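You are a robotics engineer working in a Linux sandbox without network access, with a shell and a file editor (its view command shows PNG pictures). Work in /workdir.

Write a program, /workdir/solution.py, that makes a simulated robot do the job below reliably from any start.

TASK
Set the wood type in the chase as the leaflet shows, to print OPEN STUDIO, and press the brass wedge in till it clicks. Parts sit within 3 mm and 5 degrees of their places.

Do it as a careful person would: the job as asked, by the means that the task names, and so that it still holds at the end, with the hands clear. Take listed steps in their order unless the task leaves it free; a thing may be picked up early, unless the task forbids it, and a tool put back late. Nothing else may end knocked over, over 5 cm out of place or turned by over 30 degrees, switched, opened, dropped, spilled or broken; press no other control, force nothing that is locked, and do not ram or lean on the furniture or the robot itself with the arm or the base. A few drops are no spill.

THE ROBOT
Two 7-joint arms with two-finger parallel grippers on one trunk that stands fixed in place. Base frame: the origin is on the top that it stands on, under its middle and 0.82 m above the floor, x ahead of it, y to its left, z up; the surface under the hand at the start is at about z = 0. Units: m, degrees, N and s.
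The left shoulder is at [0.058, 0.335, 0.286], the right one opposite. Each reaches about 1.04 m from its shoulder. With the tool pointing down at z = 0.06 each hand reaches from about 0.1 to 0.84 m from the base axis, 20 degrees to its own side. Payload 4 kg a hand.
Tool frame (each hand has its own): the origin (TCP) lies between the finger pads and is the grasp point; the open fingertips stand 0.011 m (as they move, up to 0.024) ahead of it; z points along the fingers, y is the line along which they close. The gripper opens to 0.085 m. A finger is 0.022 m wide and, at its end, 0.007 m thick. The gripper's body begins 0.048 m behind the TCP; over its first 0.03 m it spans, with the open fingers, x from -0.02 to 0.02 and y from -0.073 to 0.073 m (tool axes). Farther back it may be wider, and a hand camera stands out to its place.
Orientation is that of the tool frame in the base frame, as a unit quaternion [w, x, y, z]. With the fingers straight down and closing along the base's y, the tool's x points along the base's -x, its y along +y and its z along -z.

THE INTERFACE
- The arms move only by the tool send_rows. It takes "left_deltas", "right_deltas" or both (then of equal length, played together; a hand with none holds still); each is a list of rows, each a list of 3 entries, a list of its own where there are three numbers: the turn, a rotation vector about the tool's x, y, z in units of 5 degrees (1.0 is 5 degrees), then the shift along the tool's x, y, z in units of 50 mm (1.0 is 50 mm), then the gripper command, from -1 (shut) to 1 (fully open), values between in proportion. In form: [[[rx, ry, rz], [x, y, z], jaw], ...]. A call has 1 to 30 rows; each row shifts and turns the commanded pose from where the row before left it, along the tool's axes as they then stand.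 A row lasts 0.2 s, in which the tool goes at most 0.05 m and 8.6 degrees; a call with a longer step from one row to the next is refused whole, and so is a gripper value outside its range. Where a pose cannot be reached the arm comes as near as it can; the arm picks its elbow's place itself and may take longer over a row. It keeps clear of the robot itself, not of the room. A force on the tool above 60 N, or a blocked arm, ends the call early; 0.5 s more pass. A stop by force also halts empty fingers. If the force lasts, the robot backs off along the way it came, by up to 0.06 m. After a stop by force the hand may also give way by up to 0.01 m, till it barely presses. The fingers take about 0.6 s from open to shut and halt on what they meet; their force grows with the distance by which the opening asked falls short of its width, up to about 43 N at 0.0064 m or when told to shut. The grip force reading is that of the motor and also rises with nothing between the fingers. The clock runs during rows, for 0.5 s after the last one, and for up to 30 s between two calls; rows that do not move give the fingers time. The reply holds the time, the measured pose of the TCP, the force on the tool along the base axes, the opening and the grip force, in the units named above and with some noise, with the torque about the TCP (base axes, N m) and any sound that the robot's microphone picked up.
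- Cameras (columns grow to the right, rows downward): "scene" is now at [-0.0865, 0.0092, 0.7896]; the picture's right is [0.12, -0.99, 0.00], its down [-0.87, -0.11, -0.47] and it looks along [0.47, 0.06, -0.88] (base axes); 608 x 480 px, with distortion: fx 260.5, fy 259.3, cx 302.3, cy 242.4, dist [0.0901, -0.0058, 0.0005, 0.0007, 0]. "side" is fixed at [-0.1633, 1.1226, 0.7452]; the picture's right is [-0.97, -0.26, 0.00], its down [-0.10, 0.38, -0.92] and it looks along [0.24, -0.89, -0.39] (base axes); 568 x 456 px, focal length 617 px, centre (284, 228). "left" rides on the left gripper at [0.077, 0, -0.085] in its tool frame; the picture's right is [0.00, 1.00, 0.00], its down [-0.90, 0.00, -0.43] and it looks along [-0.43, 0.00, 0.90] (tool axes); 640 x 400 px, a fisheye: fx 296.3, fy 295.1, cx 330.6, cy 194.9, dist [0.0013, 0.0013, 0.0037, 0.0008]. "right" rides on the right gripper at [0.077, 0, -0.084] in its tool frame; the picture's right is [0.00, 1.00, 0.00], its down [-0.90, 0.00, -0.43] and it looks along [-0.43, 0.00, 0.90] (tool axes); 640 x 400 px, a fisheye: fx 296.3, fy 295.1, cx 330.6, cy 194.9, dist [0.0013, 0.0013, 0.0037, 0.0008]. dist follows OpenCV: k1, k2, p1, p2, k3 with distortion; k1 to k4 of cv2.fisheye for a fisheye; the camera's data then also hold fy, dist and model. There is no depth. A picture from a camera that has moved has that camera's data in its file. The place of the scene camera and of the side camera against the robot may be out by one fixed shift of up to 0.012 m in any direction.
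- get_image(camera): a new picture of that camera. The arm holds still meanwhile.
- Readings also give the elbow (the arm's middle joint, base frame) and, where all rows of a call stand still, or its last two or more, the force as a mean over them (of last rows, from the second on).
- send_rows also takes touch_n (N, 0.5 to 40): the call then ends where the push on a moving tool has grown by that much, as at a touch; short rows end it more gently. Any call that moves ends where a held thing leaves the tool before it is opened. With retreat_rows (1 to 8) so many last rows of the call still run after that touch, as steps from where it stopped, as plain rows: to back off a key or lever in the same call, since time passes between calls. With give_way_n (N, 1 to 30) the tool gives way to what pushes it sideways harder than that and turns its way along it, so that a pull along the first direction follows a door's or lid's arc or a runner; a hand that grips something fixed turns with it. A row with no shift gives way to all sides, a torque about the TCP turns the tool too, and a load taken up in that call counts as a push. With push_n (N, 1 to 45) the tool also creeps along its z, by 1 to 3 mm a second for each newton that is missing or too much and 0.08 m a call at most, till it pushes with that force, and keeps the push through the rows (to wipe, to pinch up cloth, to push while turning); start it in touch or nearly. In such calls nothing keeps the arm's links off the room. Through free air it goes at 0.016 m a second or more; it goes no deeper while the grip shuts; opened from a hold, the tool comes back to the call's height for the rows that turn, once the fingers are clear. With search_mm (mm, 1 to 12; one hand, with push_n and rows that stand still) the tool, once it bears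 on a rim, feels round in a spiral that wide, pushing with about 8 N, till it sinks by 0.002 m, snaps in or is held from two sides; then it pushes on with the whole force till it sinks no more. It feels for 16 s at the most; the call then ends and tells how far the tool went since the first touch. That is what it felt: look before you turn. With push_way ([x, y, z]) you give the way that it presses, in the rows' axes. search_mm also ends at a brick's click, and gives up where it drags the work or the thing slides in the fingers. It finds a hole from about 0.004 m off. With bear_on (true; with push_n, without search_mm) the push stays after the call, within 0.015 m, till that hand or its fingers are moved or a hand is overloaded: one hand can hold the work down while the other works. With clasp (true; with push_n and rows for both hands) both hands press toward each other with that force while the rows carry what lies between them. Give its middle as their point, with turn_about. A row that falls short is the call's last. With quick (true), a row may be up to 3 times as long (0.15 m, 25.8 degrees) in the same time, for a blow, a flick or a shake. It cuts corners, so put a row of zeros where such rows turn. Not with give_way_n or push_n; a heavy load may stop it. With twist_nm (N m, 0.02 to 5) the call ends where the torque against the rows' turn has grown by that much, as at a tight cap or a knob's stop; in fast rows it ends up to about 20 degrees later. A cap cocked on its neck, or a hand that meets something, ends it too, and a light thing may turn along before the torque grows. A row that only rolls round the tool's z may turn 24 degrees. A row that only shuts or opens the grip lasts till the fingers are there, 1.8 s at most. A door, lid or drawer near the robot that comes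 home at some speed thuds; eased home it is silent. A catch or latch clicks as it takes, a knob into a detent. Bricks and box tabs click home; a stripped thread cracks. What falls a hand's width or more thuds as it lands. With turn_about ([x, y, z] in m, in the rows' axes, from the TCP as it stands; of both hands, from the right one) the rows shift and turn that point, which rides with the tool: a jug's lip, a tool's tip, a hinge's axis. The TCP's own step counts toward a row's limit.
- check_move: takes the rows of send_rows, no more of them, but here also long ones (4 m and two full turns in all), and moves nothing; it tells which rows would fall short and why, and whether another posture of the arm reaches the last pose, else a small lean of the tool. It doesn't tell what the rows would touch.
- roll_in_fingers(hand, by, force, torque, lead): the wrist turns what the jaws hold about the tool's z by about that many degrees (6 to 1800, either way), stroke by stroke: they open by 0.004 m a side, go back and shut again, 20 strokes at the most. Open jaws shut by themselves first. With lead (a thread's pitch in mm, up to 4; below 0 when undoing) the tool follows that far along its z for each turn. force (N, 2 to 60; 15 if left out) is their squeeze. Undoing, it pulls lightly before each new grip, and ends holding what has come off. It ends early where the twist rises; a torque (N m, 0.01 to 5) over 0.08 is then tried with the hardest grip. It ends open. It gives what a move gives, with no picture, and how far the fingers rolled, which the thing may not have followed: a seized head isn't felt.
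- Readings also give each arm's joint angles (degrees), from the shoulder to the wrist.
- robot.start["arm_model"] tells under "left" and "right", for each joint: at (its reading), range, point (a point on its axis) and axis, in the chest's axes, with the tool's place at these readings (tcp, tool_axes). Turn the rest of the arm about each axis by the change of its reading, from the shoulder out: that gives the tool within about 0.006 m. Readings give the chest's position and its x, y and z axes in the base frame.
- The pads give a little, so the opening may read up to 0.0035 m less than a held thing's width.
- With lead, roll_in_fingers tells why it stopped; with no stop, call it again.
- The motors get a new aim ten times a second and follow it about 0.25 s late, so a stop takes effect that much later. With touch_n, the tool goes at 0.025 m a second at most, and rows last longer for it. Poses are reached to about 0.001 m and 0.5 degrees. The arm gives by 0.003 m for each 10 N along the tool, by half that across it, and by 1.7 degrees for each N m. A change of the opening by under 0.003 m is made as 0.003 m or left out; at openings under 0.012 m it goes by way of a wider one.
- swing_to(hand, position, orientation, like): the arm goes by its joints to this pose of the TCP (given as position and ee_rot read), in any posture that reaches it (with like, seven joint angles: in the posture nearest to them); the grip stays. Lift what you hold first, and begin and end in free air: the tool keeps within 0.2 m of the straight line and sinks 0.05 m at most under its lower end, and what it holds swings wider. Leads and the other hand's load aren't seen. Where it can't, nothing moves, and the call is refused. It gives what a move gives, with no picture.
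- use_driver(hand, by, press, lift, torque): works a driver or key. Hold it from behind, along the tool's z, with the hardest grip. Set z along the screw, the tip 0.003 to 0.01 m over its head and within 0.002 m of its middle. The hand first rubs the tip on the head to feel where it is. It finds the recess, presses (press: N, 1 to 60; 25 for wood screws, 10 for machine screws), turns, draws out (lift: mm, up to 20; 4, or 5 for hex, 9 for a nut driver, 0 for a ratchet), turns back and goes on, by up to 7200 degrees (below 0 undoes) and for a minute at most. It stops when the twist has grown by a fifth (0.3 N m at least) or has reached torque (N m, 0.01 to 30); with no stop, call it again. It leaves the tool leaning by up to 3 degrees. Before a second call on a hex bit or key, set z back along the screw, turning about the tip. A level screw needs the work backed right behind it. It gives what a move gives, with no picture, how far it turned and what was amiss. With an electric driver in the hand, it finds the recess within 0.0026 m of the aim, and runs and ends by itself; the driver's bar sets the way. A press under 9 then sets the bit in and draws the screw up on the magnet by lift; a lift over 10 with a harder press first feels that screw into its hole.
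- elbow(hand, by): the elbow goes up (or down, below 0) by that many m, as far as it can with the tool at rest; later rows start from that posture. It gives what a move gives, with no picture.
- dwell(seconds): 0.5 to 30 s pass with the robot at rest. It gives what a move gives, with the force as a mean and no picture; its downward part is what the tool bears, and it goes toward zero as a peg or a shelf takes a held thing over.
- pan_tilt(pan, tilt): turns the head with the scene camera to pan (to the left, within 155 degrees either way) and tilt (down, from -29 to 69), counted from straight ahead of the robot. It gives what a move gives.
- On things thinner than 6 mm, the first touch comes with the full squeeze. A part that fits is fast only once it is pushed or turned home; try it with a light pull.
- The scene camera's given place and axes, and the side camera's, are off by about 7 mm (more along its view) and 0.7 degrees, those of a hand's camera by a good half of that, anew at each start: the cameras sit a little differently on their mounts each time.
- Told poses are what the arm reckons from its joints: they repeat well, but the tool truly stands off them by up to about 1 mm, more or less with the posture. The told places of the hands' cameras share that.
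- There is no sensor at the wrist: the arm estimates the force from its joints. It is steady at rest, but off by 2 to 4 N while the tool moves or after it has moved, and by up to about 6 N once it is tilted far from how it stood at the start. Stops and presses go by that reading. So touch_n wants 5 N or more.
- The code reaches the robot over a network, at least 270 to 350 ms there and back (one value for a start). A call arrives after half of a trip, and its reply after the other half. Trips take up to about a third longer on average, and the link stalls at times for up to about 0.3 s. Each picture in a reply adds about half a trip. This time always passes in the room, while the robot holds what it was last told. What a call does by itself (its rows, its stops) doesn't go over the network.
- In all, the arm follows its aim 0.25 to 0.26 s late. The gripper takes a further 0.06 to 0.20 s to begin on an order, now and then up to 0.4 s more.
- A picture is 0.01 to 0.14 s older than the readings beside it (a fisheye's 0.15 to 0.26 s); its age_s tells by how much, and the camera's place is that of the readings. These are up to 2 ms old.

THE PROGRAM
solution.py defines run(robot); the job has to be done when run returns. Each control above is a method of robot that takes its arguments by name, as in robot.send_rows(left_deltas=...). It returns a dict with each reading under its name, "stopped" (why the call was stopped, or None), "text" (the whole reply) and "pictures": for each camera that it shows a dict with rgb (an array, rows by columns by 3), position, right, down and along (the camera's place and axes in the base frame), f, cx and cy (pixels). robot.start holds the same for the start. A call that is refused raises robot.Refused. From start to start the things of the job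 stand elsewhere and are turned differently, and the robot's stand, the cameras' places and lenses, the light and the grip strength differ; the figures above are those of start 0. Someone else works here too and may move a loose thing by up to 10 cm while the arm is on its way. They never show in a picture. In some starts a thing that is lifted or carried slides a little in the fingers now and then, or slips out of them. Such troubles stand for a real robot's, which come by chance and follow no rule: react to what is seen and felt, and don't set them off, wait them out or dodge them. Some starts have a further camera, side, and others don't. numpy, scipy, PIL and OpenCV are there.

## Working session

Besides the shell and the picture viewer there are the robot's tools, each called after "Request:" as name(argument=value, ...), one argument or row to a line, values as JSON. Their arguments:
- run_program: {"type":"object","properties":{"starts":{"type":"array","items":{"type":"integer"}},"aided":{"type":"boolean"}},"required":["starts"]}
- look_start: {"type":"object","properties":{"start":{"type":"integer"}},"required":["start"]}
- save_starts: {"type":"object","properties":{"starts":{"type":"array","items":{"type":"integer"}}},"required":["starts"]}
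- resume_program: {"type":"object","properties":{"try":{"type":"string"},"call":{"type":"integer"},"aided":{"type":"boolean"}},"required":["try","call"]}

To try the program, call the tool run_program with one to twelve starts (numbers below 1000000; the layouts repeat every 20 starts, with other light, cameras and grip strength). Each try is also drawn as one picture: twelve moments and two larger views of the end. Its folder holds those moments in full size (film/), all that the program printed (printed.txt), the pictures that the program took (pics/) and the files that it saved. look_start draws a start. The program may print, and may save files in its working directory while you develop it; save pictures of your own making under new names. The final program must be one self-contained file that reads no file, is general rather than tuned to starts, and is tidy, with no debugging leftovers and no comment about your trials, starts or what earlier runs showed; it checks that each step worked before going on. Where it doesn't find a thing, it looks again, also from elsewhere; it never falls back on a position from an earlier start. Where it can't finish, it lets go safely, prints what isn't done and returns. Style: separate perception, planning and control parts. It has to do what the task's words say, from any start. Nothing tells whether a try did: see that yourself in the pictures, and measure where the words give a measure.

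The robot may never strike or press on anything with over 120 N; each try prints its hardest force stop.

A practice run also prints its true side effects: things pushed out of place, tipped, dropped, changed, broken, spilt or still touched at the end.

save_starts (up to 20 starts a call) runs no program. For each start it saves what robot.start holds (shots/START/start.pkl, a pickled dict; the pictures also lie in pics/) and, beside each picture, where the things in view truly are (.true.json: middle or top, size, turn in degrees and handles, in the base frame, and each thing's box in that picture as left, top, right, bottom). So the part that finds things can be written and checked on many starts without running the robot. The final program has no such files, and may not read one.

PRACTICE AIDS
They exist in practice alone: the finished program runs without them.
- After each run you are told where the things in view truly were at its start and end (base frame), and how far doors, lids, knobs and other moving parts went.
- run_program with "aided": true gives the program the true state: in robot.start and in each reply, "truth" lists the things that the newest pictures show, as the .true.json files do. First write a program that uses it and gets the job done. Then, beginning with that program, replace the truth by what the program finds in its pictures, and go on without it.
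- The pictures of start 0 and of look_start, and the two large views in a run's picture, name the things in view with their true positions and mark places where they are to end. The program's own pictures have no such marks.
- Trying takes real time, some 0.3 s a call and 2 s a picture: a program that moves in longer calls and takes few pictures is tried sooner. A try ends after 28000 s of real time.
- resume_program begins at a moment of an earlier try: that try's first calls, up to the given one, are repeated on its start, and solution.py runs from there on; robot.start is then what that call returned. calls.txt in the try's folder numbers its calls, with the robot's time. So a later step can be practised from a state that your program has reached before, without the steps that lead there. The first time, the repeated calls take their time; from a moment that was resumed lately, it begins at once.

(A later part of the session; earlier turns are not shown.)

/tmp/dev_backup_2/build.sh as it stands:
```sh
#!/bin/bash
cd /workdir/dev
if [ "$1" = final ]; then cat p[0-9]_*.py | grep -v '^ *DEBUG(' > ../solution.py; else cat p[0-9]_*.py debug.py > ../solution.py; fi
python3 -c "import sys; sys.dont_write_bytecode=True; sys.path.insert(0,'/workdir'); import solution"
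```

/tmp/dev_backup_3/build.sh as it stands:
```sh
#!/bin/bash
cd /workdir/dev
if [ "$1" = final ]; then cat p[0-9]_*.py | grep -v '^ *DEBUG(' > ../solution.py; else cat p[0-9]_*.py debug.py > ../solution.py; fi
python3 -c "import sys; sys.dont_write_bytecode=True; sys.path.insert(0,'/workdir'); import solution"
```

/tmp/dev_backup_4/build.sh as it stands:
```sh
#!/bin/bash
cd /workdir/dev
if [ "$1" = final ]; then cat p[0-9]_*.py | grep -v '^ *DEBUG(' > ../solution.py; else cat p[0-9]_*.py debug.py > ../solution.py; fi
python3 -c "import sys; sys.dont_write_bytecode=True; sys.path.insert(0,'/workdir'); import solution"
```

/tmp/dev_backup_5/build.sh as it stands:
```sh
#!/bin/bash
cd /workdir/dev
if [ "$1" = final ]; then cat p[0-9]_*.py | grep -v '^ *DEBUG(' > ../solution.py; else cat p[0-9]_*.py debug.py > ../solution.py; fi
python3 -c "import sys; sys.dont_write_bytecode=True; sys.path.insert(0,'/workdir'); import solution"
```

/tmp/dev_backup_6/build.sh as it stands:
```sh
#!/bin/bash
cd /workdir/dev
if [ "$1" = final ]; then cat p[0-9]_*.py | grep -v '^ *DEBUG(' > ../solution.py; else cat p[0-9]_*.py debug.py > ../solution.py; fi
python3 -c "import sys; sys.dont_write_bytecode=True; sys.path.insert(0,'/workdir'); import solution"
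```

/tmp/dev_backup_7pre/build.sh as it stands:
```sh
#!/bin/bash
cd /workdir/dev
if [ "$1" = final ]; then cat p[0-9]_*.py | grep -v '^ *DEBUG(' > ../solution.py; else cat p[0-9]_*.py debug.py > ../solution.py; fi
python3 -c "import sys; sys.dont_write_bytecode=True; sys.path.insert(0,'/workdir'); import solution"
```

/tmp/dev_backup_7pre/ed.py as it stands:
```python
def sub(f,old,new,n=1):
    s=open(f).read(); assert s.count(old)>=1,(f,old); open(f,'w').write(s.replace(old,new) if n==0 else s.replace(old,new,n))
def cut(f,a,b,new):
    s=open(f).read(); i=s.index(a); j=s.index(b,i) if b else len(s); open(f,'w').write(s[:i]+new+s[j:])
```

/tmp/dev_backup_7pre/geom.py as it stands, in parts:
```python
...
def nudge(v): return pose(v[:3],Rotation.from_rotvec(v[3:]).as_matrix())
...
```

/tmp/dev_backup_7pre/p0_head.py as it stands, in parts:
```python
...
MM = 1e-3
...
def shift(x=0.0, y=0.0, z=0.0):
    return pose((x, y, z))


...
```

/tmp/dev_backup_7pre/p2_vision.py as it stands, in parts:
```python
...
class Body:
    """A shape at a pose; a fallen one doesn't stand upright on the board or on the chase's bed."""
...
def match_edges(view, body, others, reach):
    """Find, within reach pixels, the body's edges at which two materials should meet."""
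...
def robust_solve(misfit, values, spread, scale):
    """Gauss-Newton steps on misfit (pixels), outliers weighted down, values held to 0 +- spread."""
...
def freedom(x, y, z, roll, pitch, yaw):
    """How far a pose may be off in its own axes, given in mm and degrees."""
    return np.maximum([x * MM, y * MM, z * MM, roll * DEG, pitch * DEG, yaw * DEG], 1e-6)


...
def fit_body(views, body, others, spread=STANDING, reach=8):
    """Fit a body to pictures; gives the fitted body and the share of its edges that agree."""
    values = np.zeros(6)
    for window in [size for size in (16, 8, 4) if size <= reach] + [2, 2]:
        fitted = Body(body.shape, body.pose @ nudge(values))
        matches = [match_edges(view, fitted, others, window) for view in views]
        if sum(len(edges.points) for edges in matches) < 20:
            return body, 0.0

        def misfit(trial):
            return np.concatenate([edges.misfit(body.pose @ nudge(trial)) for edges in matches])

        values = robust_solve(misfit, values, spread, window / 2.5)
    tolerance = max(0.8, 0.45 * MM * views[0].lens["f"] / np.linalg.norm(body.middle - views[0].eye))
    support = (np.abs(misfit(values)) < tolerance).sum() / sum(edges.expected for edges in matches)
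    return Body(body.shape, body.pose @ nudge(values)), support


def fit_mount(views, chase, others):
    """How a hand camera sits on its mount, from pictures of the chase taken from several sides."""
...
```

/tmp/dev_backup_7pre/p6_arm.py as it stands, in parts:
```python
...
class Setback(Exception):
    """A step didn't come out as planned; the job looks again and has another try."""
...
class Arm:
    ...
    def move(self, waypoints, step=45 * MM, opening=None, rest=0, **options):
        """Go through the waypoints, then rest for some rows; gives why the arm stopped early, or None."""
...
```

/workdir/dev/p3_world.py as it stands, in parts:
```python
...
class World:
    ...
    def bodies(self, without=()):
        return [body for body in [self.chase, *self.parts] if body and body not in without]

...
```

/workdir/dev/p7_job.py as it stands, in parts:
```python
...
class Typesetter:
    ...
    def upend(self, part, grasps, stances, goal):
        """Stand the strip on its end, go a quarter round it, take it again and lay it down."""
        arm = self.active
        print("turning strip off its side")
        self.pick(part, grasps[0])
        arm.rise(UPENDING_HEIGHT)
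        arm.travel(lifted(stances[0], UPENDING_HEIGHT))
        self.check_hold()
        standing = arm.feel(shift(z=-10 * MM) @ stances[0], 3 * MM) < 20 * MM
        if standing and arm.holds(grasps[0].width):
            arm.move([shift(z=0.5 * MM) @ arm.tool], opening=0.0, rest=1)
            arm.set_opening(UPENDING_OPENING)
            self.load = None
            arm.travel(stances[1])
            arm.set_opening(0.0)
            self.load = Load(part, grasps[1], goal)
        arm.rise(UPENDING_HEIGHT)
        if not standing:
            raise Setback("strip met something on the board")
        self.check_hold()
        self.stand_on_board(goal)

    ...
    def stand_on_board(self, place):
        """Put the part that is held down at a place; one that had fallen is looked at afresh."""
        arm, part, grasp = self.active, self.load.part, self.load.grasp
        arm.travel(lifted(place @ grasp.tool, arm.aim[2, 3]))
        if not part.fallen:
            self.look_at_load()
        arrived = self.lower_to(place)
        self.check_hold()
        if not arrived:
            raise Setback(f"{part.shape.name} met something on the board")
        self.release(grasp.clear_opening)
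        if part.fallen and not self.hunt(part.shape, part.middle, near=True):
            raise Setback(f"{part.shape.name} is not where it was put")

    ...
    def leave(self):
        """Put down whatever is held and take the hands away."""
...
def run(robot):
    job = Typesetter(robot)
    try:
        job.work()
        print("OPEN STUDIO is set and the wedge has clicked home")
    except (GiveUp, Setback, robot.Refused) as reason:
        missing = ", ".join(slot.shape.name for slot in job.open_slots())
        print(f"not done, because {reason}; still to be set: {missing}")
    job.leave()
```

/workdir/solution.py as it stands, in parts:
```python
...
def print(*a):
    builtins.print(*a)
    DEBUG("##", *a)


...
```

```bash
cd /workdir/dev; ./build.sh final; python3 -B - <<'EOF'
import ast,re,collections
src=open('/workdir/solution.py').read(); t=ast.parse(src)
words=collections.Counter(re.findall(r'[A-Za-z_]\w*',src))
for n in ast.walk(t):
    if isinstance(n,(ast.FunctionDef,ast.ClassDef)) and words[n.name]<2: print('unused def',n.name)
    if isinstance(n,ast.FunctionDef):
        used={x.id for x in ast.walk(n) if isinstance(x,ast.Name) and isinstance(x.ctx,ast.Load)}
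        for a in n.args.args:
            if a.arg not in used and a.arg!='self': print('unused arg',n.name,a.arg)
        for x in ast.walk(n):
            if isinstance(x,ast.Name) and isinstance(x.ctx,ast.Store) and x.id not in used and x.id!='_': print('unused local',n.name,x.id)
for n in t.body:
    if isinstance(n,ast.Assign):
        for x in ast.walk(n.targets[0]):
            if isinstance(x,ast.Name) and words[x.id]<2: print('unused const',x.id)
print(len(src.splitlines()), 'DEBUG' in src)
EOF
grep -n "fit_body(\|fit_mount(\|STANDING" p[0-9]_*.py | cut -c1-170; grep -n -i "start \|trial\|run\b\|earlier" ../solution.py | grep '#\|"""'
```

```text
2180 False
p2_vision.py:188:STANDING = freedom(8, 8, 0.4, 0, 0, 12)
p2_vision.py:191:def fit_body(views, body, others, spread=STANDING, reach=8):
p2_vision.py:209:def fit_mount(views, chase, others):
p3_world.py:77:        fitted, support = fit_body([view], start, [*self.contents(), *hidden_by], freedom(4, 4, 1, 0.2, 0.2, 3))
p3_world.py:92:                fitted, support = fit_body([view], start, self.bodies(without=[part]),
p3_world.py:151:            fitted, support = fit_body([view], hit, others, freedom(4, 4, 1.5, 0.5, 0.5, 6))
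p3_world.py:235:        fits.append(fit_body([view], Body(shape, view.tool @ slide @ inverse(grasp)), [], spread, reach=16))
p7_job.py:99:                mount, chase, support = fit_mount(views, self.world.chase, [])
818:        """The entries for edges that run through the cells in the given directions."""
```

```bash
cd /workdir/dev; python3 -B - <<'EOF'
from ed import *
f='p2_vision.py'
cut(f,'STANDING = freedom','def fit_mount(','''def fit_body(view, body, others, spread, reach=8):
    """Fit a body to a picture; gives the fitted body and the share of its edges that agree."""
    values = np.zeros(6)
    for window in [size for size in (16, 8, 4) if size <= reach] + [2, 2]:
        edges = match_edges(view, Body(body.shape, body.pose @ nudge(values)), others, window)
        if len(edges.points) < 20:
            return body, 0.0

        def misfit(trial):
            return edges.misfit(body.pose @ nudge(trial))

        values = robust_solve(misfit, values, spread, window / 2.5)
    tolerance = max(0.8, 0.45 * MM * view.lens["f"] / np.linalg.norm(body.middle - view.eye))
    return Body(body.shape, body.pose @ nudge(values)), (np.abs(misfit(values)) < tolerance).sum() / edges.expected


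''')
sub(f,'def fit_mount(views, chase, others):','def fit_mount(views, chase):')
sub(f,'matches = [match_edges(view, fitted, others, window) for view in views]','matches = [match_edges(view, fitted, [], window) for view in views]')
sub('p7_job.py','fit_mount(views, self.world.chase, [])','fit_mount(views, self.world.chase)')
sub('p3_world.py','fit_body([view],','fit_body(view,',0)
sub('p3_world.py','''                fitted, support = fit_body(view, start, self.bodies(without=[part]),
                                           freedom(3, 3, 0.7, 0.3, 0.3, 4))''','''                fitted, support = fit_body(view, start, self.bodies(without=[part]), freedom(3, 3, 0.7, 0.3, 0.3, 4))''')
f='p7_job.py'
sub(f,'''            arm.move([shift(z=0.5 * MM) @ arm.tool], opening=0.0, rest=1)
''','''            arm.move([shift(z=0.5 * MM) @ arm.tool], rest=1)
''')
sub(f,'''        print("turning strip off its side")
''','''        print(f"turning {part.shape.name} off its side")
''')
sub(f,'''raise Setback("strip met something on the board")''','''raise Setback(f"{part.shape.name} met something on the board")''')
sub(f,'''        print(f"not done, because {reason}; still to be set: {missing}")
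    job.leave()''','''        print(f"not done, because {reason}; still to be set: {missing}")
    finally:
        job.leave()''')
EOF
awk 'length>120 && !/DEBUG\(/' p[0-9]_*.py; ./build.sh; sed -n '/def rearrange/,/def pick/p' p7_job.py; sed -n '/^def upending_grasp/,$p' p5_plan.py; cp -r /workdir/dev /tmp/dev_backup_7
```

```text
    def rearrange(self, part, slot):
        """Move a part to a better place or, if it is hemmed in, a neighbour that is still to be set."""
        if self.relay(part, slot):
            return
        felt, self.world.felt = self.world.felt, []
        for other, wanted in itertools.product([] if felt else self.world.parts, self.open_slots()):
            if (other is not part and other.shape is wanted.shape and not self.is_set(other)
                    and overlap(other.outline(), part.outline(25 * MM)) and self.relay(other, wanted)):
                if part.fallen:     # it may have leant on its neighbour
                    self.world.forget(part)
                    self.hunt(part.shape, part.middle, near=True)
                return
        raise (Setback if felt else GiveUp)(f"{part.shape.name} can't be taken up as it lies")

    def relay(self, part, slot):
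        """Move a part to a free place on the board, righting it as far as may be; tells whether there was a way."""
        things = obstacles(self.world, part)

        def can_set(place):
            return any(arm.reach.allows(*self.setting_stops(slot, hand, place))
                       and fingers_fit(things, place, setting_grasp(slot, hand)) for hand, arm in self.arms.items())

        reaches = {hand: self.arms[hand].reach for hand in self.hands(part.middle)}
        if part.shape is STRIP and tilt(part.pose) > 45 * DEG:
            for hand, grasps, stances, goal in upending_plans(self.world, part, reaches, can_set):
                low = [part.pose @ grasps[0].tool, *stances, goal @ grasps[1].tool]
                high = [lifted(tool, UPENDING_HEIGHT) for tool in low]
                if self.feasible(hand, [low[0], *high[:2], *stances, *high[2:], low[3]], UPENDING_OPENING):
                    self.upend(part, grasps, stances, goal)
                    return True
        for hand, grasp, goal in itertools.islice(relay_plans(self.world, part, reaches, can_set, slot.toppled), 60):
            DEBUG("plan", hand, awkwardness(hand, part.pose @ grasp.tool), np.round(np.arcsin((part.pose @ grasp.tool)[2, :2]) / DEG), np.round(np.arcsin((goal @ grasp.tool)[2, :2]) / DEG), round(tilt(goal) / DEG), np.round(goal[:3, 3] * 1e3))
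            if self.feasible(hand, [part.pose @ grasp.tool, goal @ grasp.tool], grasp.clear_opening):
                print(f"moving {part.shape.name} to a better place")
                self.pick(part, grasp)
                slot.toppled += [self.load.origin] if tilt(self.load.origin) > 60 * DEG else []
                self.stand_on_board(goal)
                return True
        return False

    def upend(self, part, grasps, stances, goal):
        """Stand the strip on its end, go a quarter round it, take it again and lay it down."""
        arm = self.active
        print(f"turning {part.shape.name} off its side")
        self.pick(part, grasps[0])
        arm.rise(UPENDING_HEIGHT)
        arm.travel(lifted(stances[0], UPENDING_HEIGHT))
        self.check_hold()
        standing = arm.feel(shift(z=-10 * MM) @ stances[0], 3 * MM) < 20 * MM
        if standing and arm.holds(grasps[0].width):
            arm.move([shift(z=0.5 * MM) @ arm.tool], rest=1)
            arm.set_opening(UPENDING_OPENING)
            self.load = None
            arm.travel(stances[1])
            arm.set_opening(0.0)
            self.load = Load(part, grasps[1], goal)
        arm.rise(UPENDING_HEIGHT)
        if not standing:
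            raise Setback(f"{part.shape.name} met something on the board")
        self.check_hold()
        self.stand_on_board(goal)

    def pick(self, part, grasp):
def upending_grasp(attitude, spin):
    """A grasp on the strip as it lies in an attitude, and the tool's pose once it stands on end over the origin."""
    grasp = grasp_lying(STRIP, attitude, spin, UPENDING_LEAN)
    centred = turn(z=spin) @ pose(rotation=attitude[:3, :3]) @ shift(*-STRIP.middle)
    return grasp, shift(z=STRIP.size[0] / 2) @ turn(y=-np.pi / 2) @ centred @ grasp.tool


def upending_plans(world, part, reaches, can_set):
    """Ways to turn the strip off its side: it is stood on its end, taken by its other faces and laid down.

    Each is a hand, its two grasps, its two poses at the standing strip, and the strip's new pose.
    """
    things = obstacles(world, part)
    places = [place for place in free_places(world, things, STRIP, np.eye(4)) if can_set(place)]
    feet = list(free_places(world, things, SPACER, np.eye(4)))      # room enough for the standing strip

    def plans(hand, reach, first, before):
        spin = np.pi * ((part.pose @ first.tool)[:3, 2] @ world.board[:3, 0] > 0)
        second, after = upending_grasp(np.eye(4), spin)
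        goals = [place for place in places if workable(world, things, reach, place, second)]
        for foot, angle in itertools.product(feet[::5] if goals else [], np.array([0, 20, -20]) * DEG):
            middle = foot @ turn(z=NATURAL_SPIN[hand] + angle)
            stances = middle @ turn(z=-np.pi / 4) @ before, middle @ turn(z=np.pi / 4) @ after
            if all(short_of_leaflet(world, reach, tool) and reach.allows(tool) and (reach.skirt(tool) == tool).all()
                   for tool in through(stances)):
                yield hand, (first, second), stances, min(goals, key=lambda goal: np.linalg.norm(goal - foot))

    for (hand, reach), spin in itertools.product(reaches.items(), (0, np.pi)):
        first, before = upending_grasp(present_attitude(part), spin)
        if workable(world, things, reach, part.pose, first):
            yield from itertools.islice(plans(hand, reach, first, before), 10)
```

```bash
cd /workdir/dev; ls; cat build.sh; wc -l ../solution.py; cat brief.sh
```

```text
base.py
brief.sh
build.sh
cal1.py
cam.py
debug.py
debug.txt
e1.py
e10.py
e2.py
e3.py
e4.py
e5.py
e6.py
e7.py
e8.py
e9.py
ed.py
emu.py
geom.py
gl.py
m004.pkl
mont.py
p0_head.py
p1_shapes.py
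p2_vision.py
p3_world.py
p4_fallen.py
p5_plan.py
p6_arm.py
p7_job.py
pfit.py
rep.sh
t1.py
t10.py
t11.py
t12.py
t13.py
t14.py
t15.py
t16.py
t17.py
t18.py
t19.py
t2.py
t20.py
t21.py
t22.py
t23.py
t24.py
t25.py
t3.py
t30.py
t31.py
t32.py
t33.py
t34.py
t35.py
t36.py
t37.py
t38.py
t39.py
t4.py
t6.py
t7.py
t8.py
t9.py
t_common.py
t_drop.py
x004.pkl
#!/bin/bash
cd /workdir/dev
if [ "$1" = final ]; then cat p[0-9]_*.py | grep -v '^ *DEBUG(' > ../solution.py; else cat p[0-9]_*.py debug.py > ../solution.py; fi
python3 -c "import sys; sys.dont_write_bytecode=True; sys.path.insert(0,'/workdir'); import solution"
2226 ../solution.py
#!/bin/bash
# only the unusual lines of a run
for d in "$@"; do echo "=== $d leant:$(grep -c leant $d/debug.txt) $(grep -o "heard': '[a-z ]*" $d/debug.txt | cut -c10- | tr '\n' ' ')"; grep '^##\|^held.* #[1-9]' $d/debug.txt | grep -v ' is set$' | cut -c1-170 | sed 's/ to a place within better reach//' | tr '\n' '|'; echo; done
```

Request:
run_program(
  starts=[61,62,63,64,65,66,67,68,69,70],
)

```text
start 61: the program ran to its end; ended at 829 s after 514 calls; force stops 0; side effects: none; picture: runs/038_start61/film.png
truly, at the start (base frame, m): type chase middle [0.292, 0.147, 0.034], turned -89.0 degrees; letter o block middle [0.288, 0.367, 0.038], turned -89.0 degrees; letter p block middle [0.358, 0.498, 0.038], turned -89.0 degrees; letter e block middle [0.217, 0.301, 0.038], turned -89.0 degrees; letter n block middle [0.287, 0.432, 0.038], turned -89.0 degrees; letter s block middle [0.214, 0.496, 0.038], turned -89.0 degrees; letter t block middle [0.361, 0.303, 0.038], turned -89.0 degrees; letter u block middle [0.359, 0.433, 0.038], turned -89.0 degrees; letter d block middle [0.215, 0.431, 0.038], turned -89.0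 degrees; letter i block middle [0.289, 0.302, 0.038], turned -89.0 degrees; letter o block middle [0.216, 0.366, 0.038], turned -89.0 degrees; end spacer middle [0.365, -0.027, 0.036], turned -89.0 degrees; spacing strip middle [0.291, -0.113, 0.036], turned -89.0 degrees; locking wedge middle [0.226, -0.114, 0.037], turned -89.0 degrees; type setting leaflet middle [0.518, 0.001, 0.143], turned -84.0 degrees; type board middle [0.292, 0.147, 0.013], turned -89.0 degrees
truly, at the end (base frame, m): type chase middle [0.292, 0.147, 0.034], turned -89.0 degrees; letter o block middle [0.332, 0.08, 0.042], turned -89.0 degrees; letter p block middle [0.331, 0.11, 0.042], turned -89.0 degrees; letter e block middle [0.331, 0.14, 0.042], turned -89.0 degrees; letter n block middle [0.33, 0.17, 0.042], turned -89.0 degrees; letter s block middle [0.276, 0.079, 0.042], turned -89.0 degrees; letter t block middle [0.275, 0.109, 0.042], turned -89.0 degrees; letter u block middle [0.275, 0.139, 0.042], turned -89.0 degrees; letter d block middle [0.274, 0.169, 0.042], turned -89.0 degrees; letter i block middle [0.273, 0.191, 0.042], turned -89.0 degrees; letter o block middle [0.274, 0.213, 0.042], turned -89.0 degrees; end spacer middle [0.33, 0.207, 0.04], turned -89.0 degrees; spacing strip middle [0.303, 0.147, 0.04], turned -89.0 degrees; locking wedge middle [0.243, 0.146, 0.042], turned -89.0 degrees; tube cap middle [0.238, 0.571, 0.021], turned 91.0 degrees; paint tube middle [0.238, 0.642, 0.011], turned 91.0 degrees
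truly, parts that move: hair dryer power switch turns from 0 (shut) to 50 (open) degrees: -0 at the start, -0 to -0 on the way, -0 at the end
moving O to a better place
O is set
P is set
E is set
N is set
spacer is set
strip is set
moving S to a better place
S is set
T is set
moving U to a better place
U is set
moving D to a better place
D is set
moving I to a better place
another try: I is not where it was
I is set
moving O to a better place
O is set
OPEN STUDIO is set and the wedge has clicked home

start 62: the program ran to its end; ended at 785 s after 478 calls; force stops 0; side effects: none; picture: runs/038_start62/film.png
truly, at the start (base frame, m): type chase middle [0.281, 0.081, 0.034], turned -88.0 degrees; letter o block middle [0.273, 0.301, 0.038], turned -88.0 degrees; letter p block middle [0.34, 0.434, 0.038], turned -88.0 degrees; letter e block middle [0.204, 0.234, 0.038], turned -88.0 degrees; letter n block middle [0.271, 0.366, 0.038], turned -88.0 degrees; letter s block middle [0.197, 0.428, 0.038], turned -88.0 degrees; letter t block middle [0.348, 0.239, 0.038], turned -88.0 degrees; letter u block middle [0.343, 0.369, 0.038], turned -88.0 degrees; letter d block middle [0.199, 0.363, 0.038], turned -88.0 degrees; letter i block middle [0.276, 0.236, 0.038], turned -88.0 degrees; letter o block middle [0.201, 0.298, 0.038], turned -88.0 degrees; end spacer middle [0.358, -0.091, 0.036], turned -88.0 degrees; spacing strip middle [0.286, -0.179, 0.036], turned -88.0 degrees; locking wedge middle [0.221, -0.181, 0.037], turned -88.0 degrees; medium bottle pump middle [0.66, 0.485, 0.163], slid to -0.0 (shut 0.0, open 0.014); filbert brush middle [0.648, 0.353, 0.144], turned 126.0 degrees
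truly, at the end (base frame, m): type chase middle [0.281, 0.081, 0.034], turned -88.0 degrees; letter o block middle [0.323, 0.015, 0.042], turned -88.0 degrees; letter p block middle [0.322, 0.045, 0.042], turned -88.0 degrees; letter e block middle [0.321, 0.075, 0.042], turned -88.0 degrees; letter n block middle [0.32, 0.104, 0.042], turned -88.0 degrees; letter s block middle [0.267, 0.012, 0.042], turned -88.0 degrees; letter t block middle [0.266, 0.042, 0.042], turned -88.0 degrees; letter u block middle [0.265, 0.072, 0.042], turned -88.0 degrees; letter d block middle [0.264, 0.102, 0.042], turned -88.0 degrees; letter i block middle [0.263, 0.124, 0.042], turned -88.0 degrees; letter o block middle [0.262, 0.147, 0.042], turned -87.0 degrees; end spacer middle [0.318, 0.142, 0.04], turned -88.0 degrees; spacing strip middle [0.292, 0.081, 0.04], turned -88.0 degrees; locking wedge middle [0.233, 0.079, 0.042], turned -88.0 degrees; paint tube middle [0.238, 0.592, 0.011], turned 91.0 degrees; paint tube middle [0.286, 0.592, 0.011], turned 91.0 degrees
truly, parts that move: medium bottle pump slides from 0 (shut) to 14 (open) mm: -0 at the start, -0 to -0 on the way, -0 at the end
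O is set
P is set
E is set
moving N to a better place
N is set
spacer is set
strip is set
moving S to a better place
S is set
another try: T is not where it was
T is set
U is set
moving D to a better place
D is set
I is set
O is set
OPEN STUDIO is set and the wedge has clicked home

start 63: the program ran to its end; ended at 720 s after 437 calls; force stops 0; side effects: none; picture: runs/038_start63/film.png
truly, at the start (base frame, m): type chase middle [0.298, -0.072, 0.034], turned -87.0 degrees; letter o block middle [0.288, 0.148, 0.038], turned -87.0 degrees; letter p block middle [0.354, 0.281, 0.038], turned -87.0 degrees; letter e block middle [0.219, 0.08, 0.038], turned -87.0 degrees; letter n block middle [0.285, 0.213, 0.038], turned -87.0 degrees; letter s block middle [0.211, 0.275, 0.038], turned -87.0 degrees; letter t block middle [0.363, 0.086, 0.038], turned -87.0 degrees; letter u block middle [0.357, 0.216, 0.038], turned -87.0 degrees; letter d block middle [0.213, 0.21, 0.038], turned -87.0 degrees; letter i block middle [0.291, 0.083, 0.038], turned -87.0 degrees; letter o block middle [0.216, 0.145, 0.038], turned -87.0 degrees; end spacer middle [0.376, -0.243, 0.036], turned -87.0 degrees; spacing strip middle [0.304, -0.332, 0.036], turned -87.0 degrees; locking wedge middle [0.239, -0.334, 0.037], turned -87.0 degrees; letter l block middle [0.36, 0.151, 0.038], turned -87.0 degrees; rinsing jar middle [0.543, 0.135, 0.05], turned -90.0 degrees
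truly, at the end (base frame, m): type chase middle [0.298, -0.072, 0.034], turned -87.0 degrees; letter o block middle [0.34, -0.138, 0.042], turned -87.0 degrees; letter p block middle [0.339, -0.108, 0.042], turned -87.0 degrees; letter e block middle [0.337, -0.078, 0.042], turned -87.0 degrees; letter n block middle [0.336, -0.048, 0.042], turned -88.0 degrees; letter s block middle [0.284, -0.14, 0.042], turned -87.0 degrees; letter t block middle [0.282, -0.11, 0.042], turned -87.0 degrees; letter u block middle [0.281, -0.081, 0.042], turned -87.0 degrees; letter d block middle [0.28, -0.051, 0.042], turned -87.0 degrees; letter i block middle [0.279, -0.028, 0.042], turned -88.0 degrees; letter o block middle [0.278, -0.005, 0.042], turned -88.0 degrees; end spacer middle [0.334, -0.01, 0.04], turned -88.0 degrees; spacing strip middle [0.309, -0.071, 0.04], turned -88.0 degrees; locking wedge middle [0.25, -0.074, 0.042], turned -87.0 degrees; sponge middle [0.273, -0.525, 0.018]; paint tube middle [0.238, 0.442, 0.011], turned 91.0 degrees
O is set
P is set
E is set
N is set
spacer is set
strip is set
S is set
T is set
U is set
D is set
I is set
O is set
OPEN STUDIO is set and the wedge has clicked home

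start 64: the program ran to its end; ended at 774 s after 461 calls; force stops 0; side effects: none; picture: runs/038_start64/film.png
truly, at the start (base frame, m): type chase middle [0.273, 0.004, 0.034], turned -89.0 degrees; letter o block middle [0.268, 0.224, 0.038], turned -89.0 degrees; letter p block middle [0.337, 0.356, 0.038], turned -89.0 degrees; letter e block middle [0.198, 0.157, 0.038], turned -89.0 degrees; letter n block middle [0.267, 0.289, 0.038], turned -89.0 degrees; letter s block middle [0.193, 0.352, 0.038], turned -89.0 degrees; letter t block middle [0.342, 0.161, 0.038], turned -89.0 degrees; letter u block middle [0.339, 0.291, 0.038], turned -89.0 degrees; letter d block middle [0.195, 0.287, 0.038], turned -89.0 degrees; letter i block middle [0.27, 0.159, 0.038], turned -89.0 degrees; letter o block middle [0.196, 0.222, 0.038], turned -89.0 degrees; end spacer middle [0.347, -0.169, 0.036], turned -89.0 degrees; spacing strip middle [0.274, -0.256, 0.036], turned -89.0 degrees; locking wedge middle [0.209, -0.257, 0.037], turned -89.0 degrees; type setting leaflet middle [0.487, -0.111, 0.143], turned -91.0 degrees; letter l block middle [0.34, 0.226, 0.038], turned -89.0 degrees
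truly, at the end (base frame, m): type chase middle [0.273, 0.004, 0.034], turned -89.0 degrees; letter o block middle [0.314, -0.063, 0.042], turned -89.0 degrees; letter p block middle [0.313, -0.033, 0.042], turned -89.0 degrees; letter e block middle [0.313, -0.003, 0.042], turned -89.0 degrees; letter n block middle [0.312, 0.027, 0.042], turned -89.0 degrees; letter s block middle [0.258, -0.065, 0.042], turned -89.0 degrees; letter t block middle [0.257, -0.035, 0.042], turned -89.0 degrees; letter u block middle [0.257, -0.005, 0.042], turned -89.0 degrees; letter d block middle [0.256, 0.025, 0.042], turned -89.0 degrees; letter i block middle [0.255, 0.047, 0.042], turned -89.0 degrees; letter o block middle [0.255, 0.07, 0.042], turned -89.0 degrees; end spacer middle [0.311, 0.064, 0.04], turned -89.0 degrees; spacing strip middle [0.284, 0.004, 0.04], turned -89.0 degrees; locking wedge middle [0.225, 0.003, 0.042], turned -89.0 degrees; paint tube middle [0.238, 0.492, 0.011], turned 91.0 degrees; sponge middle [0.273, -0.475, 0.018]
O is set
P is set
E is set
another try: the right arm stopped on its way: stopped in row 5 (right hand): the held thing left the tool; the commanded pose is now the measured one
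N has slipped out of the fingers
N is set
spacer is set
strip is set
another try: the right arm stopped on its way: stopped in row 12 (right hand): the held thing left the tool; the commanded pose is now the measured one
S has slipped out of the fingers
S is set
T is set
U is set
D is set
I is set
O is set
OPEN STUDIO is set and the wedge has clicked home

start 65: the program ran to its end; ended at 824 s after 494 calls; force stops 0; side effects: none; picture: runs/038_start65/film.png
truly, at the start (base frame, m): type chase middle [0.28, 0.088, 0.034], turned -92.0 degrees; letter o block middle [0.287, 0.308, 0.038], turned -92.0 degrees; letter p block middle [0.363, 0.435, 0.038], turned -92.0 degrees; letter e block middle [0.213, 0.245, 0.038], turned -92.0 degrees; letter n block middle [0.289, 0.373, 0.038], turned -92.0 degrees; letter s block middle [0.219, 0.44, 0.038], turned -92.0 degrees; letter t block middle [0.357, 0.24, 0.038], turned -92.0 degrees; letter u block middle [0.361, 0.37, 0.038], turned -92.0 degrees; letter d block middle [0.217, 0.375, 0.038], turned -92.0 degrees; letter i block middle [0.285, 0.243, 0.038], turned -92.0 degrees; letter o block middle [0.215, 0.31, 0.038], turned -92.0 degrees; end spacer middle [0.344, -0.089, 0.036], turned -92.0 degrees; spacing strip middle [0.266, -0.172, 0.036], turned -92.0 degrees; locking wedge middle [0.201, -0.17, 0.037], turned -92.0 degrees; medium bottle pump middle [0.66, 0.485, 0.163], slid to -0.0 (shut 0.0, open 0.014); filbert brush middle [0.648, 0.353, 0.144], turned 126.0 degrees
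truly, at the end (base frame, m): type chase middle [0.28, 0.087, 0.034], turned -92.0 degrees; letter o block middle [0.317, 0.018, 0.042], turned -92.0 degrees; letter p block middle [0.318, 0.048, 0.042], turned -92.0 degrees; letter e block middle [0.319, 0.078, 0.042], turned -92.0 degrees; letter n block middle [0.32, 0.108, 0.042], turned -92.0 degrees; letter s block middle [0.261, 0.02, 0.042], turned -92.0 degrees; letter t block middle [0.262, 0.05, 0.042], turned -92.0 degrees; letter u block middle [0.263, 0.08, 0.042], turned -92.0 degrees; letter d block middle [0.264, 0.11, 0.042], turned -92.0 degrees; letter i block middle [0.265, 0.132, 0.042], turned -92.0 degrees; letter o block middle [0.265, 0.155, 0.042], turned -92.0 degrees; end spacer middle [0.321, 0.145, 0.04], turned -92.0 degrees; spacing strip middle [0.291, 0.087, 0.04], turned -92.0 degrees; locking wedge middle [0.232, 0.089, 0.042], turned -92.0 degrees; paint tube middle [0.238, 0.592, 0.011], turned 91.0 degrees; tube cap middle [0.238, 0.521, 0.021], turned 91.0 degrees
truly, parts that move: medium bottle pump slides from 0 (shut) to 14 (open) mm: -0 at the start, -0 to -0 on the way, -0 at the end
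O is set
P is set
E is set
moving N to a better place
N is set
spacer is set
strip is set
moving S to a better place
S is set
T is set
U is set
moving D to a better place
D is set
I is set
O is set
OPEN STUDIO is set and the wedge has clicked home

start 66: the program ran to its end; ended at 690 s after 422 calls; force stops 0; side effects: none; picture: runs/038_start66/film.png
truly, at the start (base frame, m): type chase middle [0.292, -0.002, 0.034], turned -88.0 degrees; letter o block middle [0.285, 0.218, 0.038], turned -88.0 degrees; letter p block middle [0.352, 0.35, 0.038], turned -88.0 degrees; letter e block middle [0.215, 0.15, 0.038], turned -88.0 degrees; letter n block middle [0.282, 0.283, 0.038], turned -88.0 degrees; letter s block middle [0.208, 0.345, 0.038], turned -88.0 degrees; letter t block middle [0.359, 0.155, 0.038], turned -88.0 degrees; letter u block middle [0.354, 0.285, 0.038], turned -88.0 degrees; letter d block middle [0.21, 0.28, 0.038], turned -88.0 degrees; letter i block middle [0.287, 0.153, 0.038], turned -88.0 degrees; letter o block middle [0.213, 0.215, 0.038], turned -88.0 degrees; end spacer middle [0.368, -0.174, 0.036], turned -88.0 degrees; spacing strip middle [0.296, -0.262, 0.036], turned -88.0 degrees; locking wedge middle [0.231, -0.264, 0.037], turned -88.0 degrees; filbert brush middle [0.648, 0.253, 0.144], turned 126.0 degrees; round brush middle [0.638, 0.215, 0.114], turned -162.0 degrees
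truly, at the end (base frame, m): type chase middle [0.292, -0.002, 0.034], turned -88.0 degrees; letter o block middle [0.334, -0.069, 0.042], turned -88.0 degrees; letter p block middle [0.333, -0.039, 0.042], turned -88.0 degrees; letter e block middle [0.332, -0.009, 0.042], turned -88.0 degrees; letter n block middle [0.331, 0.021, 0.042], turned -88.0 degrees; letter s block middle [0.278, -0.071, 0.042], turned -88.0 degrees; letter t block middle [0.277, -0.041, 0.042], turned -88.0 degrees; letter u block middle [0.276, -0.011, 0.042], turned -88.0 degrees; letter d block middle [0.275, 0.019, 0.042], turned -88.0 degrees; letter i block middle [0.274, 0.041, 0.042], turned -88.0 degrees; letter o block middle [0.273, 0.064, 0.042], turned -88.0 degrees; end spacer middle [0.329, 0.058, 0.04], turned -88.0 degrees; spacing strip middle [0.303, -0.002, 0.04], turned -88.0 degrees; locking wedge middle [0.244, -0.004, 0.042], turned -88.0 degrees; paint tube middle [0.238, 0.492, 0.011], turned 91.0 degrees; sponge middle [0.273, -0.475, 0.018]
O is set
P is set
E is set
N is set
spacer is set
strip is set
S is set
T is set
U is set
D is set
I is set
O is set
OPEN STUDIO is set and the wedge has clicked home

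start 67: the program ran to its end; ended at 822 s after 488 calls; force stops 0; side effects: none; picture: runs/038_start67/film.png
truly, at the start (base frame, m): type chase middle [0.27, 0.052, 0.034], turned -90.0 degrees; letter o block middle [0.27, 0.272, 0.038], turned -90.0 degrees; letter p block middle [0.342, 0.402, 0.038], turned -90.0 degrees; letter e block middle [0.198, 0.207, 0.038], turned -90.0 degrees; letter n block middle [0.27, 0.337, 0.038], turned -90.0 degrees; letter s block middle [0.198, 0.402, 0.038], turned -90.0 degrees; letter t block middle [0.342, 0.207, 0.038], turned -90.0 degrees; letter u block middle [0.342, 0.337, 0.038], turned -90.0 degrees; letter d block middle [0.198, 0.337, 0.038], turned -90.0 degrees; letter i block middle [0.27, 0.207, 0.038], turned -90.0 degrees; letter o block middle [0.198, 0.272, 0.038], turned -90.0 degrees; end spacer middle [0.34, -0.123, 0.036], turned -90.0 degrees; spacing strip middle [0.265, -0.208, 0.036], turned -90.0 degrees; locking wedge middle [0.2, -0.208, 0.037], turned -90.0 degrees; medium bottle pump middle [0.61, 0.435, 0.163], slid to -0.0 (shut 0.0, open 0.014); filbert brush middle [0.598, 0.303, 0.144], turned 126.0 degrees
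truly, at the end (base frame, m): type chase middle [0.27, 0.051, 0.034], turned -90.0 degrees; letter o block middle [0.309, -0.016, 0.042], turned -90.0 degrees; letter p block middle [0.309, 0.014, 0.042], turned -90.0 degrees; letter e block middle [0.309, 0.044, 0.042], turned -90.0 degrees; letter n block middle [0.309, 0.074, 0.042], turned -90.0 degrees; letter s block middle [0.253, -0.017, 0.042], turned -90.0 degrees; letter t block middle [0.253, 0.013, 0.042], turned -90.0 degrees; letter u block middle [0.253, 0.043, 0.042], turned -90.0 degrees; letter d block middle [0.252, 0.073, 0.042], turned -90.0 degrees; letter i block middle [0.253, 0.095, 0.042], turned -90.0 degrees; letter o block middle [0.252, 0.118, 0.042], turned -90.0 degrees; end spacer middle [0.309, 0.111, 0.04], turned -90.0 degrees; spacing strip middle [0.281, 0.051, 0.04], turned -90.0 degrees; locking wedge middle [0.222, 0.051, 0.042], turned -90.0 degrees; paint tube middle [0.236, 0.542, 0.011], turned 91.0 degrees; paint tube middle [0.284, 0.542, 0.011], turned 91.0 degrees
truly, parts that move: medium bottle pump slides from 0 (shut) to 14 (open) mm: -0 at the start, -0 to -0 on the way, -0 at the end; hair dryer power switch turns from 0 (shut) to 50 (open) degrees: -0 at the start, -0 to -0 on the way, -0 at the end
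O is set
P is set
E is set
N is set
spacer is set
strip is set
moving S to a better place
S is set
T is set
U is set
D is set
I is set
O is set
OPEN STUDIO is set and the wedge has clicked home

start 68: the program ran to its end; ended at 851 s after 525 calls; force stops 0; side effects: none; picture: runs/038_start68/film.png
truly, at the start (base frame, m): type chase middle [0.255, 0.131, 0.034], turned -92.0 degrees; letter o block middle [0.264, 0.351, 0.038], turned -92.0 degrees; letter p block middle [0.34, 0.478, 0.038], turned -92.0 degrees; letter e block middle [0.189, 0.289, 0.038], turned -92.0 degrees; letter n block middle [0.266, 0.416, 0.038], turned -92.0 degrees; letter s block middle [0.197, 0.484, 0.038], turned -92.0 degrees; letter t block middle [0.333, 0.283, 0.038], turned -92.0 degrees; letter u block middle [0.338, 0.413, 0.038], turned -92.0 degrees; letter d block middle [0.194, 0.419, 0.038], turned -92.0 degrees; letter i block middle [0.261, 0.286, 0.038], turned -92.0 degrees; letter o block middle [0.192, 0.354, 0.038], turned -92.0 degrees; end spacer middle [0.319, -0.046, 0.036], turned -92.0 degrees; spacing strip middle [0.24, -0.128, 0.036], turned -92.0 degrees; locking wedge middle [0.176, -0.126, 0.037], turned -92.0 degrees; filbert brush middle [0.598, 0.403, 0.144], turned 126.0 degrees; medium bottle pump middle [0.61, 0.535, 0.163], slid to -0.0 (shut 0.0, open 0.014)
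truly, at the end (base frame, m): type chase middle [0.255, 0.131, 0.034], turned -92.0 degrees; letter o block middle [0.292, 0.062, 0.042], turned -92.0 degrees; letter p block middle [0.293, 0.092, 0.042], turned -92.0 degrees; letter e block middle [0.294, 0.122, 0.042], turned -92.0 degrees; letter n block middle [0.295, 0.152, 0.042], turned -92.0 degrees; letter s block middle [0.235, 0.064, 0.042], turned -92.0 degrees; letter t block middle [0.237, 0.094, 0.042], turned -92.0 degrees; letter u block middle [0.238, 0.124, 0.042], turned -92.0 degrees; letter d block middle [0.239, 0.154, 0.042], turned -92.0 degrees; letter i block middle [0.24, 0.176, 0.042], turned -92.0 degrees; letter o block middle [0.241, 0.199, 0.042], turned -93.0 degrees; end spacer middle [0.297, 0.19, 0.04], turned -92.0 degrees; spacing strip middle [0.266, 0.131, 0.04], turned -92.0 degrees; locking wedge middle [0.207, 0.133, 0.042], turned -92.0 degrees; tube cap middle [0.188, 0.571, 0.021], turned 91.0 degrees; tube cap middle [0.236, 0.571, 0.021], turned 91.0 degrees
truly, parts that move: medium bottle pump slides from 0 (shut) to 14 (open) mm: -0 at the start, -0 to -0 on the way, -0 at the end; hair dryer power switch turns from 0 (shut) to 50 (open) degrees: -0 at the start, -0 to -0 on the way, -0 at the end
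moving O to a better place
O is set
P is set
E is set
moving N to a better place
N is set
spacer is set
strip is set
moving S to a better place
S is set
T is set
U is set
moving D to a better place
D is set
I is set
O is set
another try: wedge slipped in the fingers
wedge has slipped out of the fingers
OPEN STUDIO is set and the wedge has clicked home

start 69: the program ran to its end; ended at 850 s after 521 calls; force stops 0; side effects: none; picture: runs/038_start69/film.png
truly, at the start (base frame, m): type chase middle [0.252, 0.097, 0.034], turned -92.0 degrees; letter o block middle [0.259, 0.317, 0.038], turned -92.0 degrees; letter p block middle [0.336, 0.444, 0.038], turned -92.0 degrees; letter e block middle [0.185, 0.254, 0.038], turned -92.0 degrees; letter n block middle [0.261, 0.382, 0.038], turned -92.0 degrees; letter s block middle [0.192, 0.449, 0.038], turned -92.0 degrees; letter t block middle [0.329, 0.249, 0.038], turned -92.0 degrees; letter u block middle [0.333, 0.379, 0.038], turned -92.0 degrees; letter d block middle [0.189, 0.384, 0.038], turned -92.0 degrees; letter i block middle [0.257, 0.252, 0.038], turned -92.0 degrees; letter o block middle [0.187, 0.319, 0.038], turned -92.0 degrees; end spacer middle [0.316, -0.08, 0.036], turned -92.0 degrees; spacing strip middle [0.238, -0.163, 0.036], turned -92.0 degrees; locking wedge middle [0.173, -0.161, 0.037], turned -92.0 degrees; type setting leaflet middle [0.489, -0.073, 0.143], turned -95.0 degrees; medium bottle pump middle [0.61, 0.485, 0.163], slid to -0.0 (shut 0.0, open 0.014)
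truly, at the end (base frame, m): type chase middle [0.252, 0.096, 0.034], turned -92.0 degrees; letter o block middle [0.289, 0.027, 0.042], turned -92.0 degrees; letter p block middle [0.29, 0.057, 0.042], turned -92.0 degrees; letter e block middle [0.291, 0.087, 0.042], turned -92.0 degrees; letter n block middle [0.292, 0.117, 0.042], turned -92.0 degrees; letter s block middle [0.233, 0.029, 0.042], turned -92.0 degrees; letter t block middle [0.234, 0.059, 0.042], turned -92.0 degrees; letter u block middle [0.235, 0.089, 0.042], turned -92.0 degrees; letter d block middle [0.236, 0.119, 0.042], turned -92.0 degrees; letter i block middle [0.237, 0.141, 0.042], turned -92.0 degrees; letter o block middle [0.237, 0.164, 0.042], turned -92.0 degrees; end spacer middle [0.293, 0.155, 0.04], turned -92.0 degrees; spacing strip middle [0.263, 0.096, 0.04], turned -92.0 degrees; locking wedge middle [0.204, 0.098, 0.042], turned -92.0 degrees; paint tube middle [0.188, 0.592, 0.011], turned 91.0 degrees; paint tube middle [0.236, 0.592, 0.011], turned 91.0 degrees
truly, parts that move: medium bottle pump slides from 0 (shut) to 14 (open) mm: -0 at the start, -0 to -0 on the way, -0 at the end; hair dryer power switch turns from 0 (shut) to 50 (open) degrees: -0 at the start, -0 to -0 on the way, -0 at the end
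O is set
P is set
E is set
moving N to a better place
N is set
spacer is set
strip is set
moving S to a better place
S is set
T is set
U is set
moving D to a better place
D is set
I is set
moving O to a better place
O is set
OPEN STUDIO is set and the wedge has clicked home

start 70: the program ran to its end; ended at 813 s after 486 calls; force stops 0; side effects: none; picture: runs/038_start70/film.png
truly, at the start (base frame, m): type chase middle [0.297, 0.056, 0.034], turned -90.0 degrees; letter o block middle [0.296, 0.276, 0.038], turned -90.0 degrees; letter p block middle [0.367, 0.407, 0.038], turned -90.0 degrees; letter e block middle [0.224, 0.211, 0.038], turned -90.0 degrees; letter n block middle [0.296, 0.341, 0.038], turned -90.0 degrees; letter s block middle [0.223, 0.406, 0.038], turned -90.0 degrees; letter t block middle [0.368, 0.212, 0.038], turned -90.0 degrees; letter u block middle [0.368, 0.342, 0.038], turned -90.0 degrees; letter d block middle [0.224, 0.341, 0.038], turned -90.0 degrees; letter i block middle [0.296, 0.211, 0.038], turned -90.0 degrees; letter o block middle [0.224, 0.276, 0.038], turned -90.0 degrees; end spacer middle [0.368, -0.118, 0.036], turned -90.0 degrees; spacing strip middle [0.293, -0.204, 0.036], turned -90.0 degrees; locking wedge middle [0.228, -0.204, 0.037], turned -90.0 degrees; type setting leaflet middle [0.508, -0.091, 0.143], turned -91.0 degrees; medium bottle pump middle [0.66, 0.435, 0.163], slid to -0.0 (shut 0.0, open 0.014)
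truly, at the end (base frame, m): type chase middle [0.297, 0.056, 0.034], turned -90.0 degrees; letter o block middle [0.337, -0.012, 0.042], turned -90.0 degrees; letter p block middle [0.336, 0.018, 0.042], turned -90.0 degrees; letter e block middle [0.336, 0.048, 0.042], turned -90.0 degrees; letter n block middle [0.336, 0.078, 0.042], turned -90.0 degrees; letter s block middle [0.281, -0.012, 0.042], turned -90.0 degrees; letter t block middle [0.28, 0.018, 0.042], turned -90.0 degrees; letter u block middle [0.28, 0.048, 0.042], turned -90.0 degrees; letter d block middle [0.28, 0.078, 0.042], turned -90.0 degrees; letter i block middle [0.28, 0.1, 0.042], turned -90.0 degrees; letter o block middle [0.28, 0.123, 0.042], turned -90.0 degrees; end spacer middle [0.336, 0.116, 0.04], turned -90.0 degrees; spacing strip middle [0.308, 0.056, 0.04], turned -90.0 degrees; locking wedge middle [0.249, 0.056, 0.042], turned -89.0 degrees; paint tube middle [0.238, 0.542, 0.011], turned 91.0 degrees; paint tube middle [0.286, 0.542, 0.011], turned 91.0 degrees
truly, parts that move: medium bottle pump slides from 0 (shut) to 14 (open) mm: -0 at the start, -0 to -0 on the way, -0 at the end
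O is set
P is set
E is set
moving N to a better place
N is set
spacer is set
strip is set
moving S to a better place
S is set
T is set
U is set
D is set
I is set
O is set
OPEN STUDIO is set and the wedge has clicked home
```

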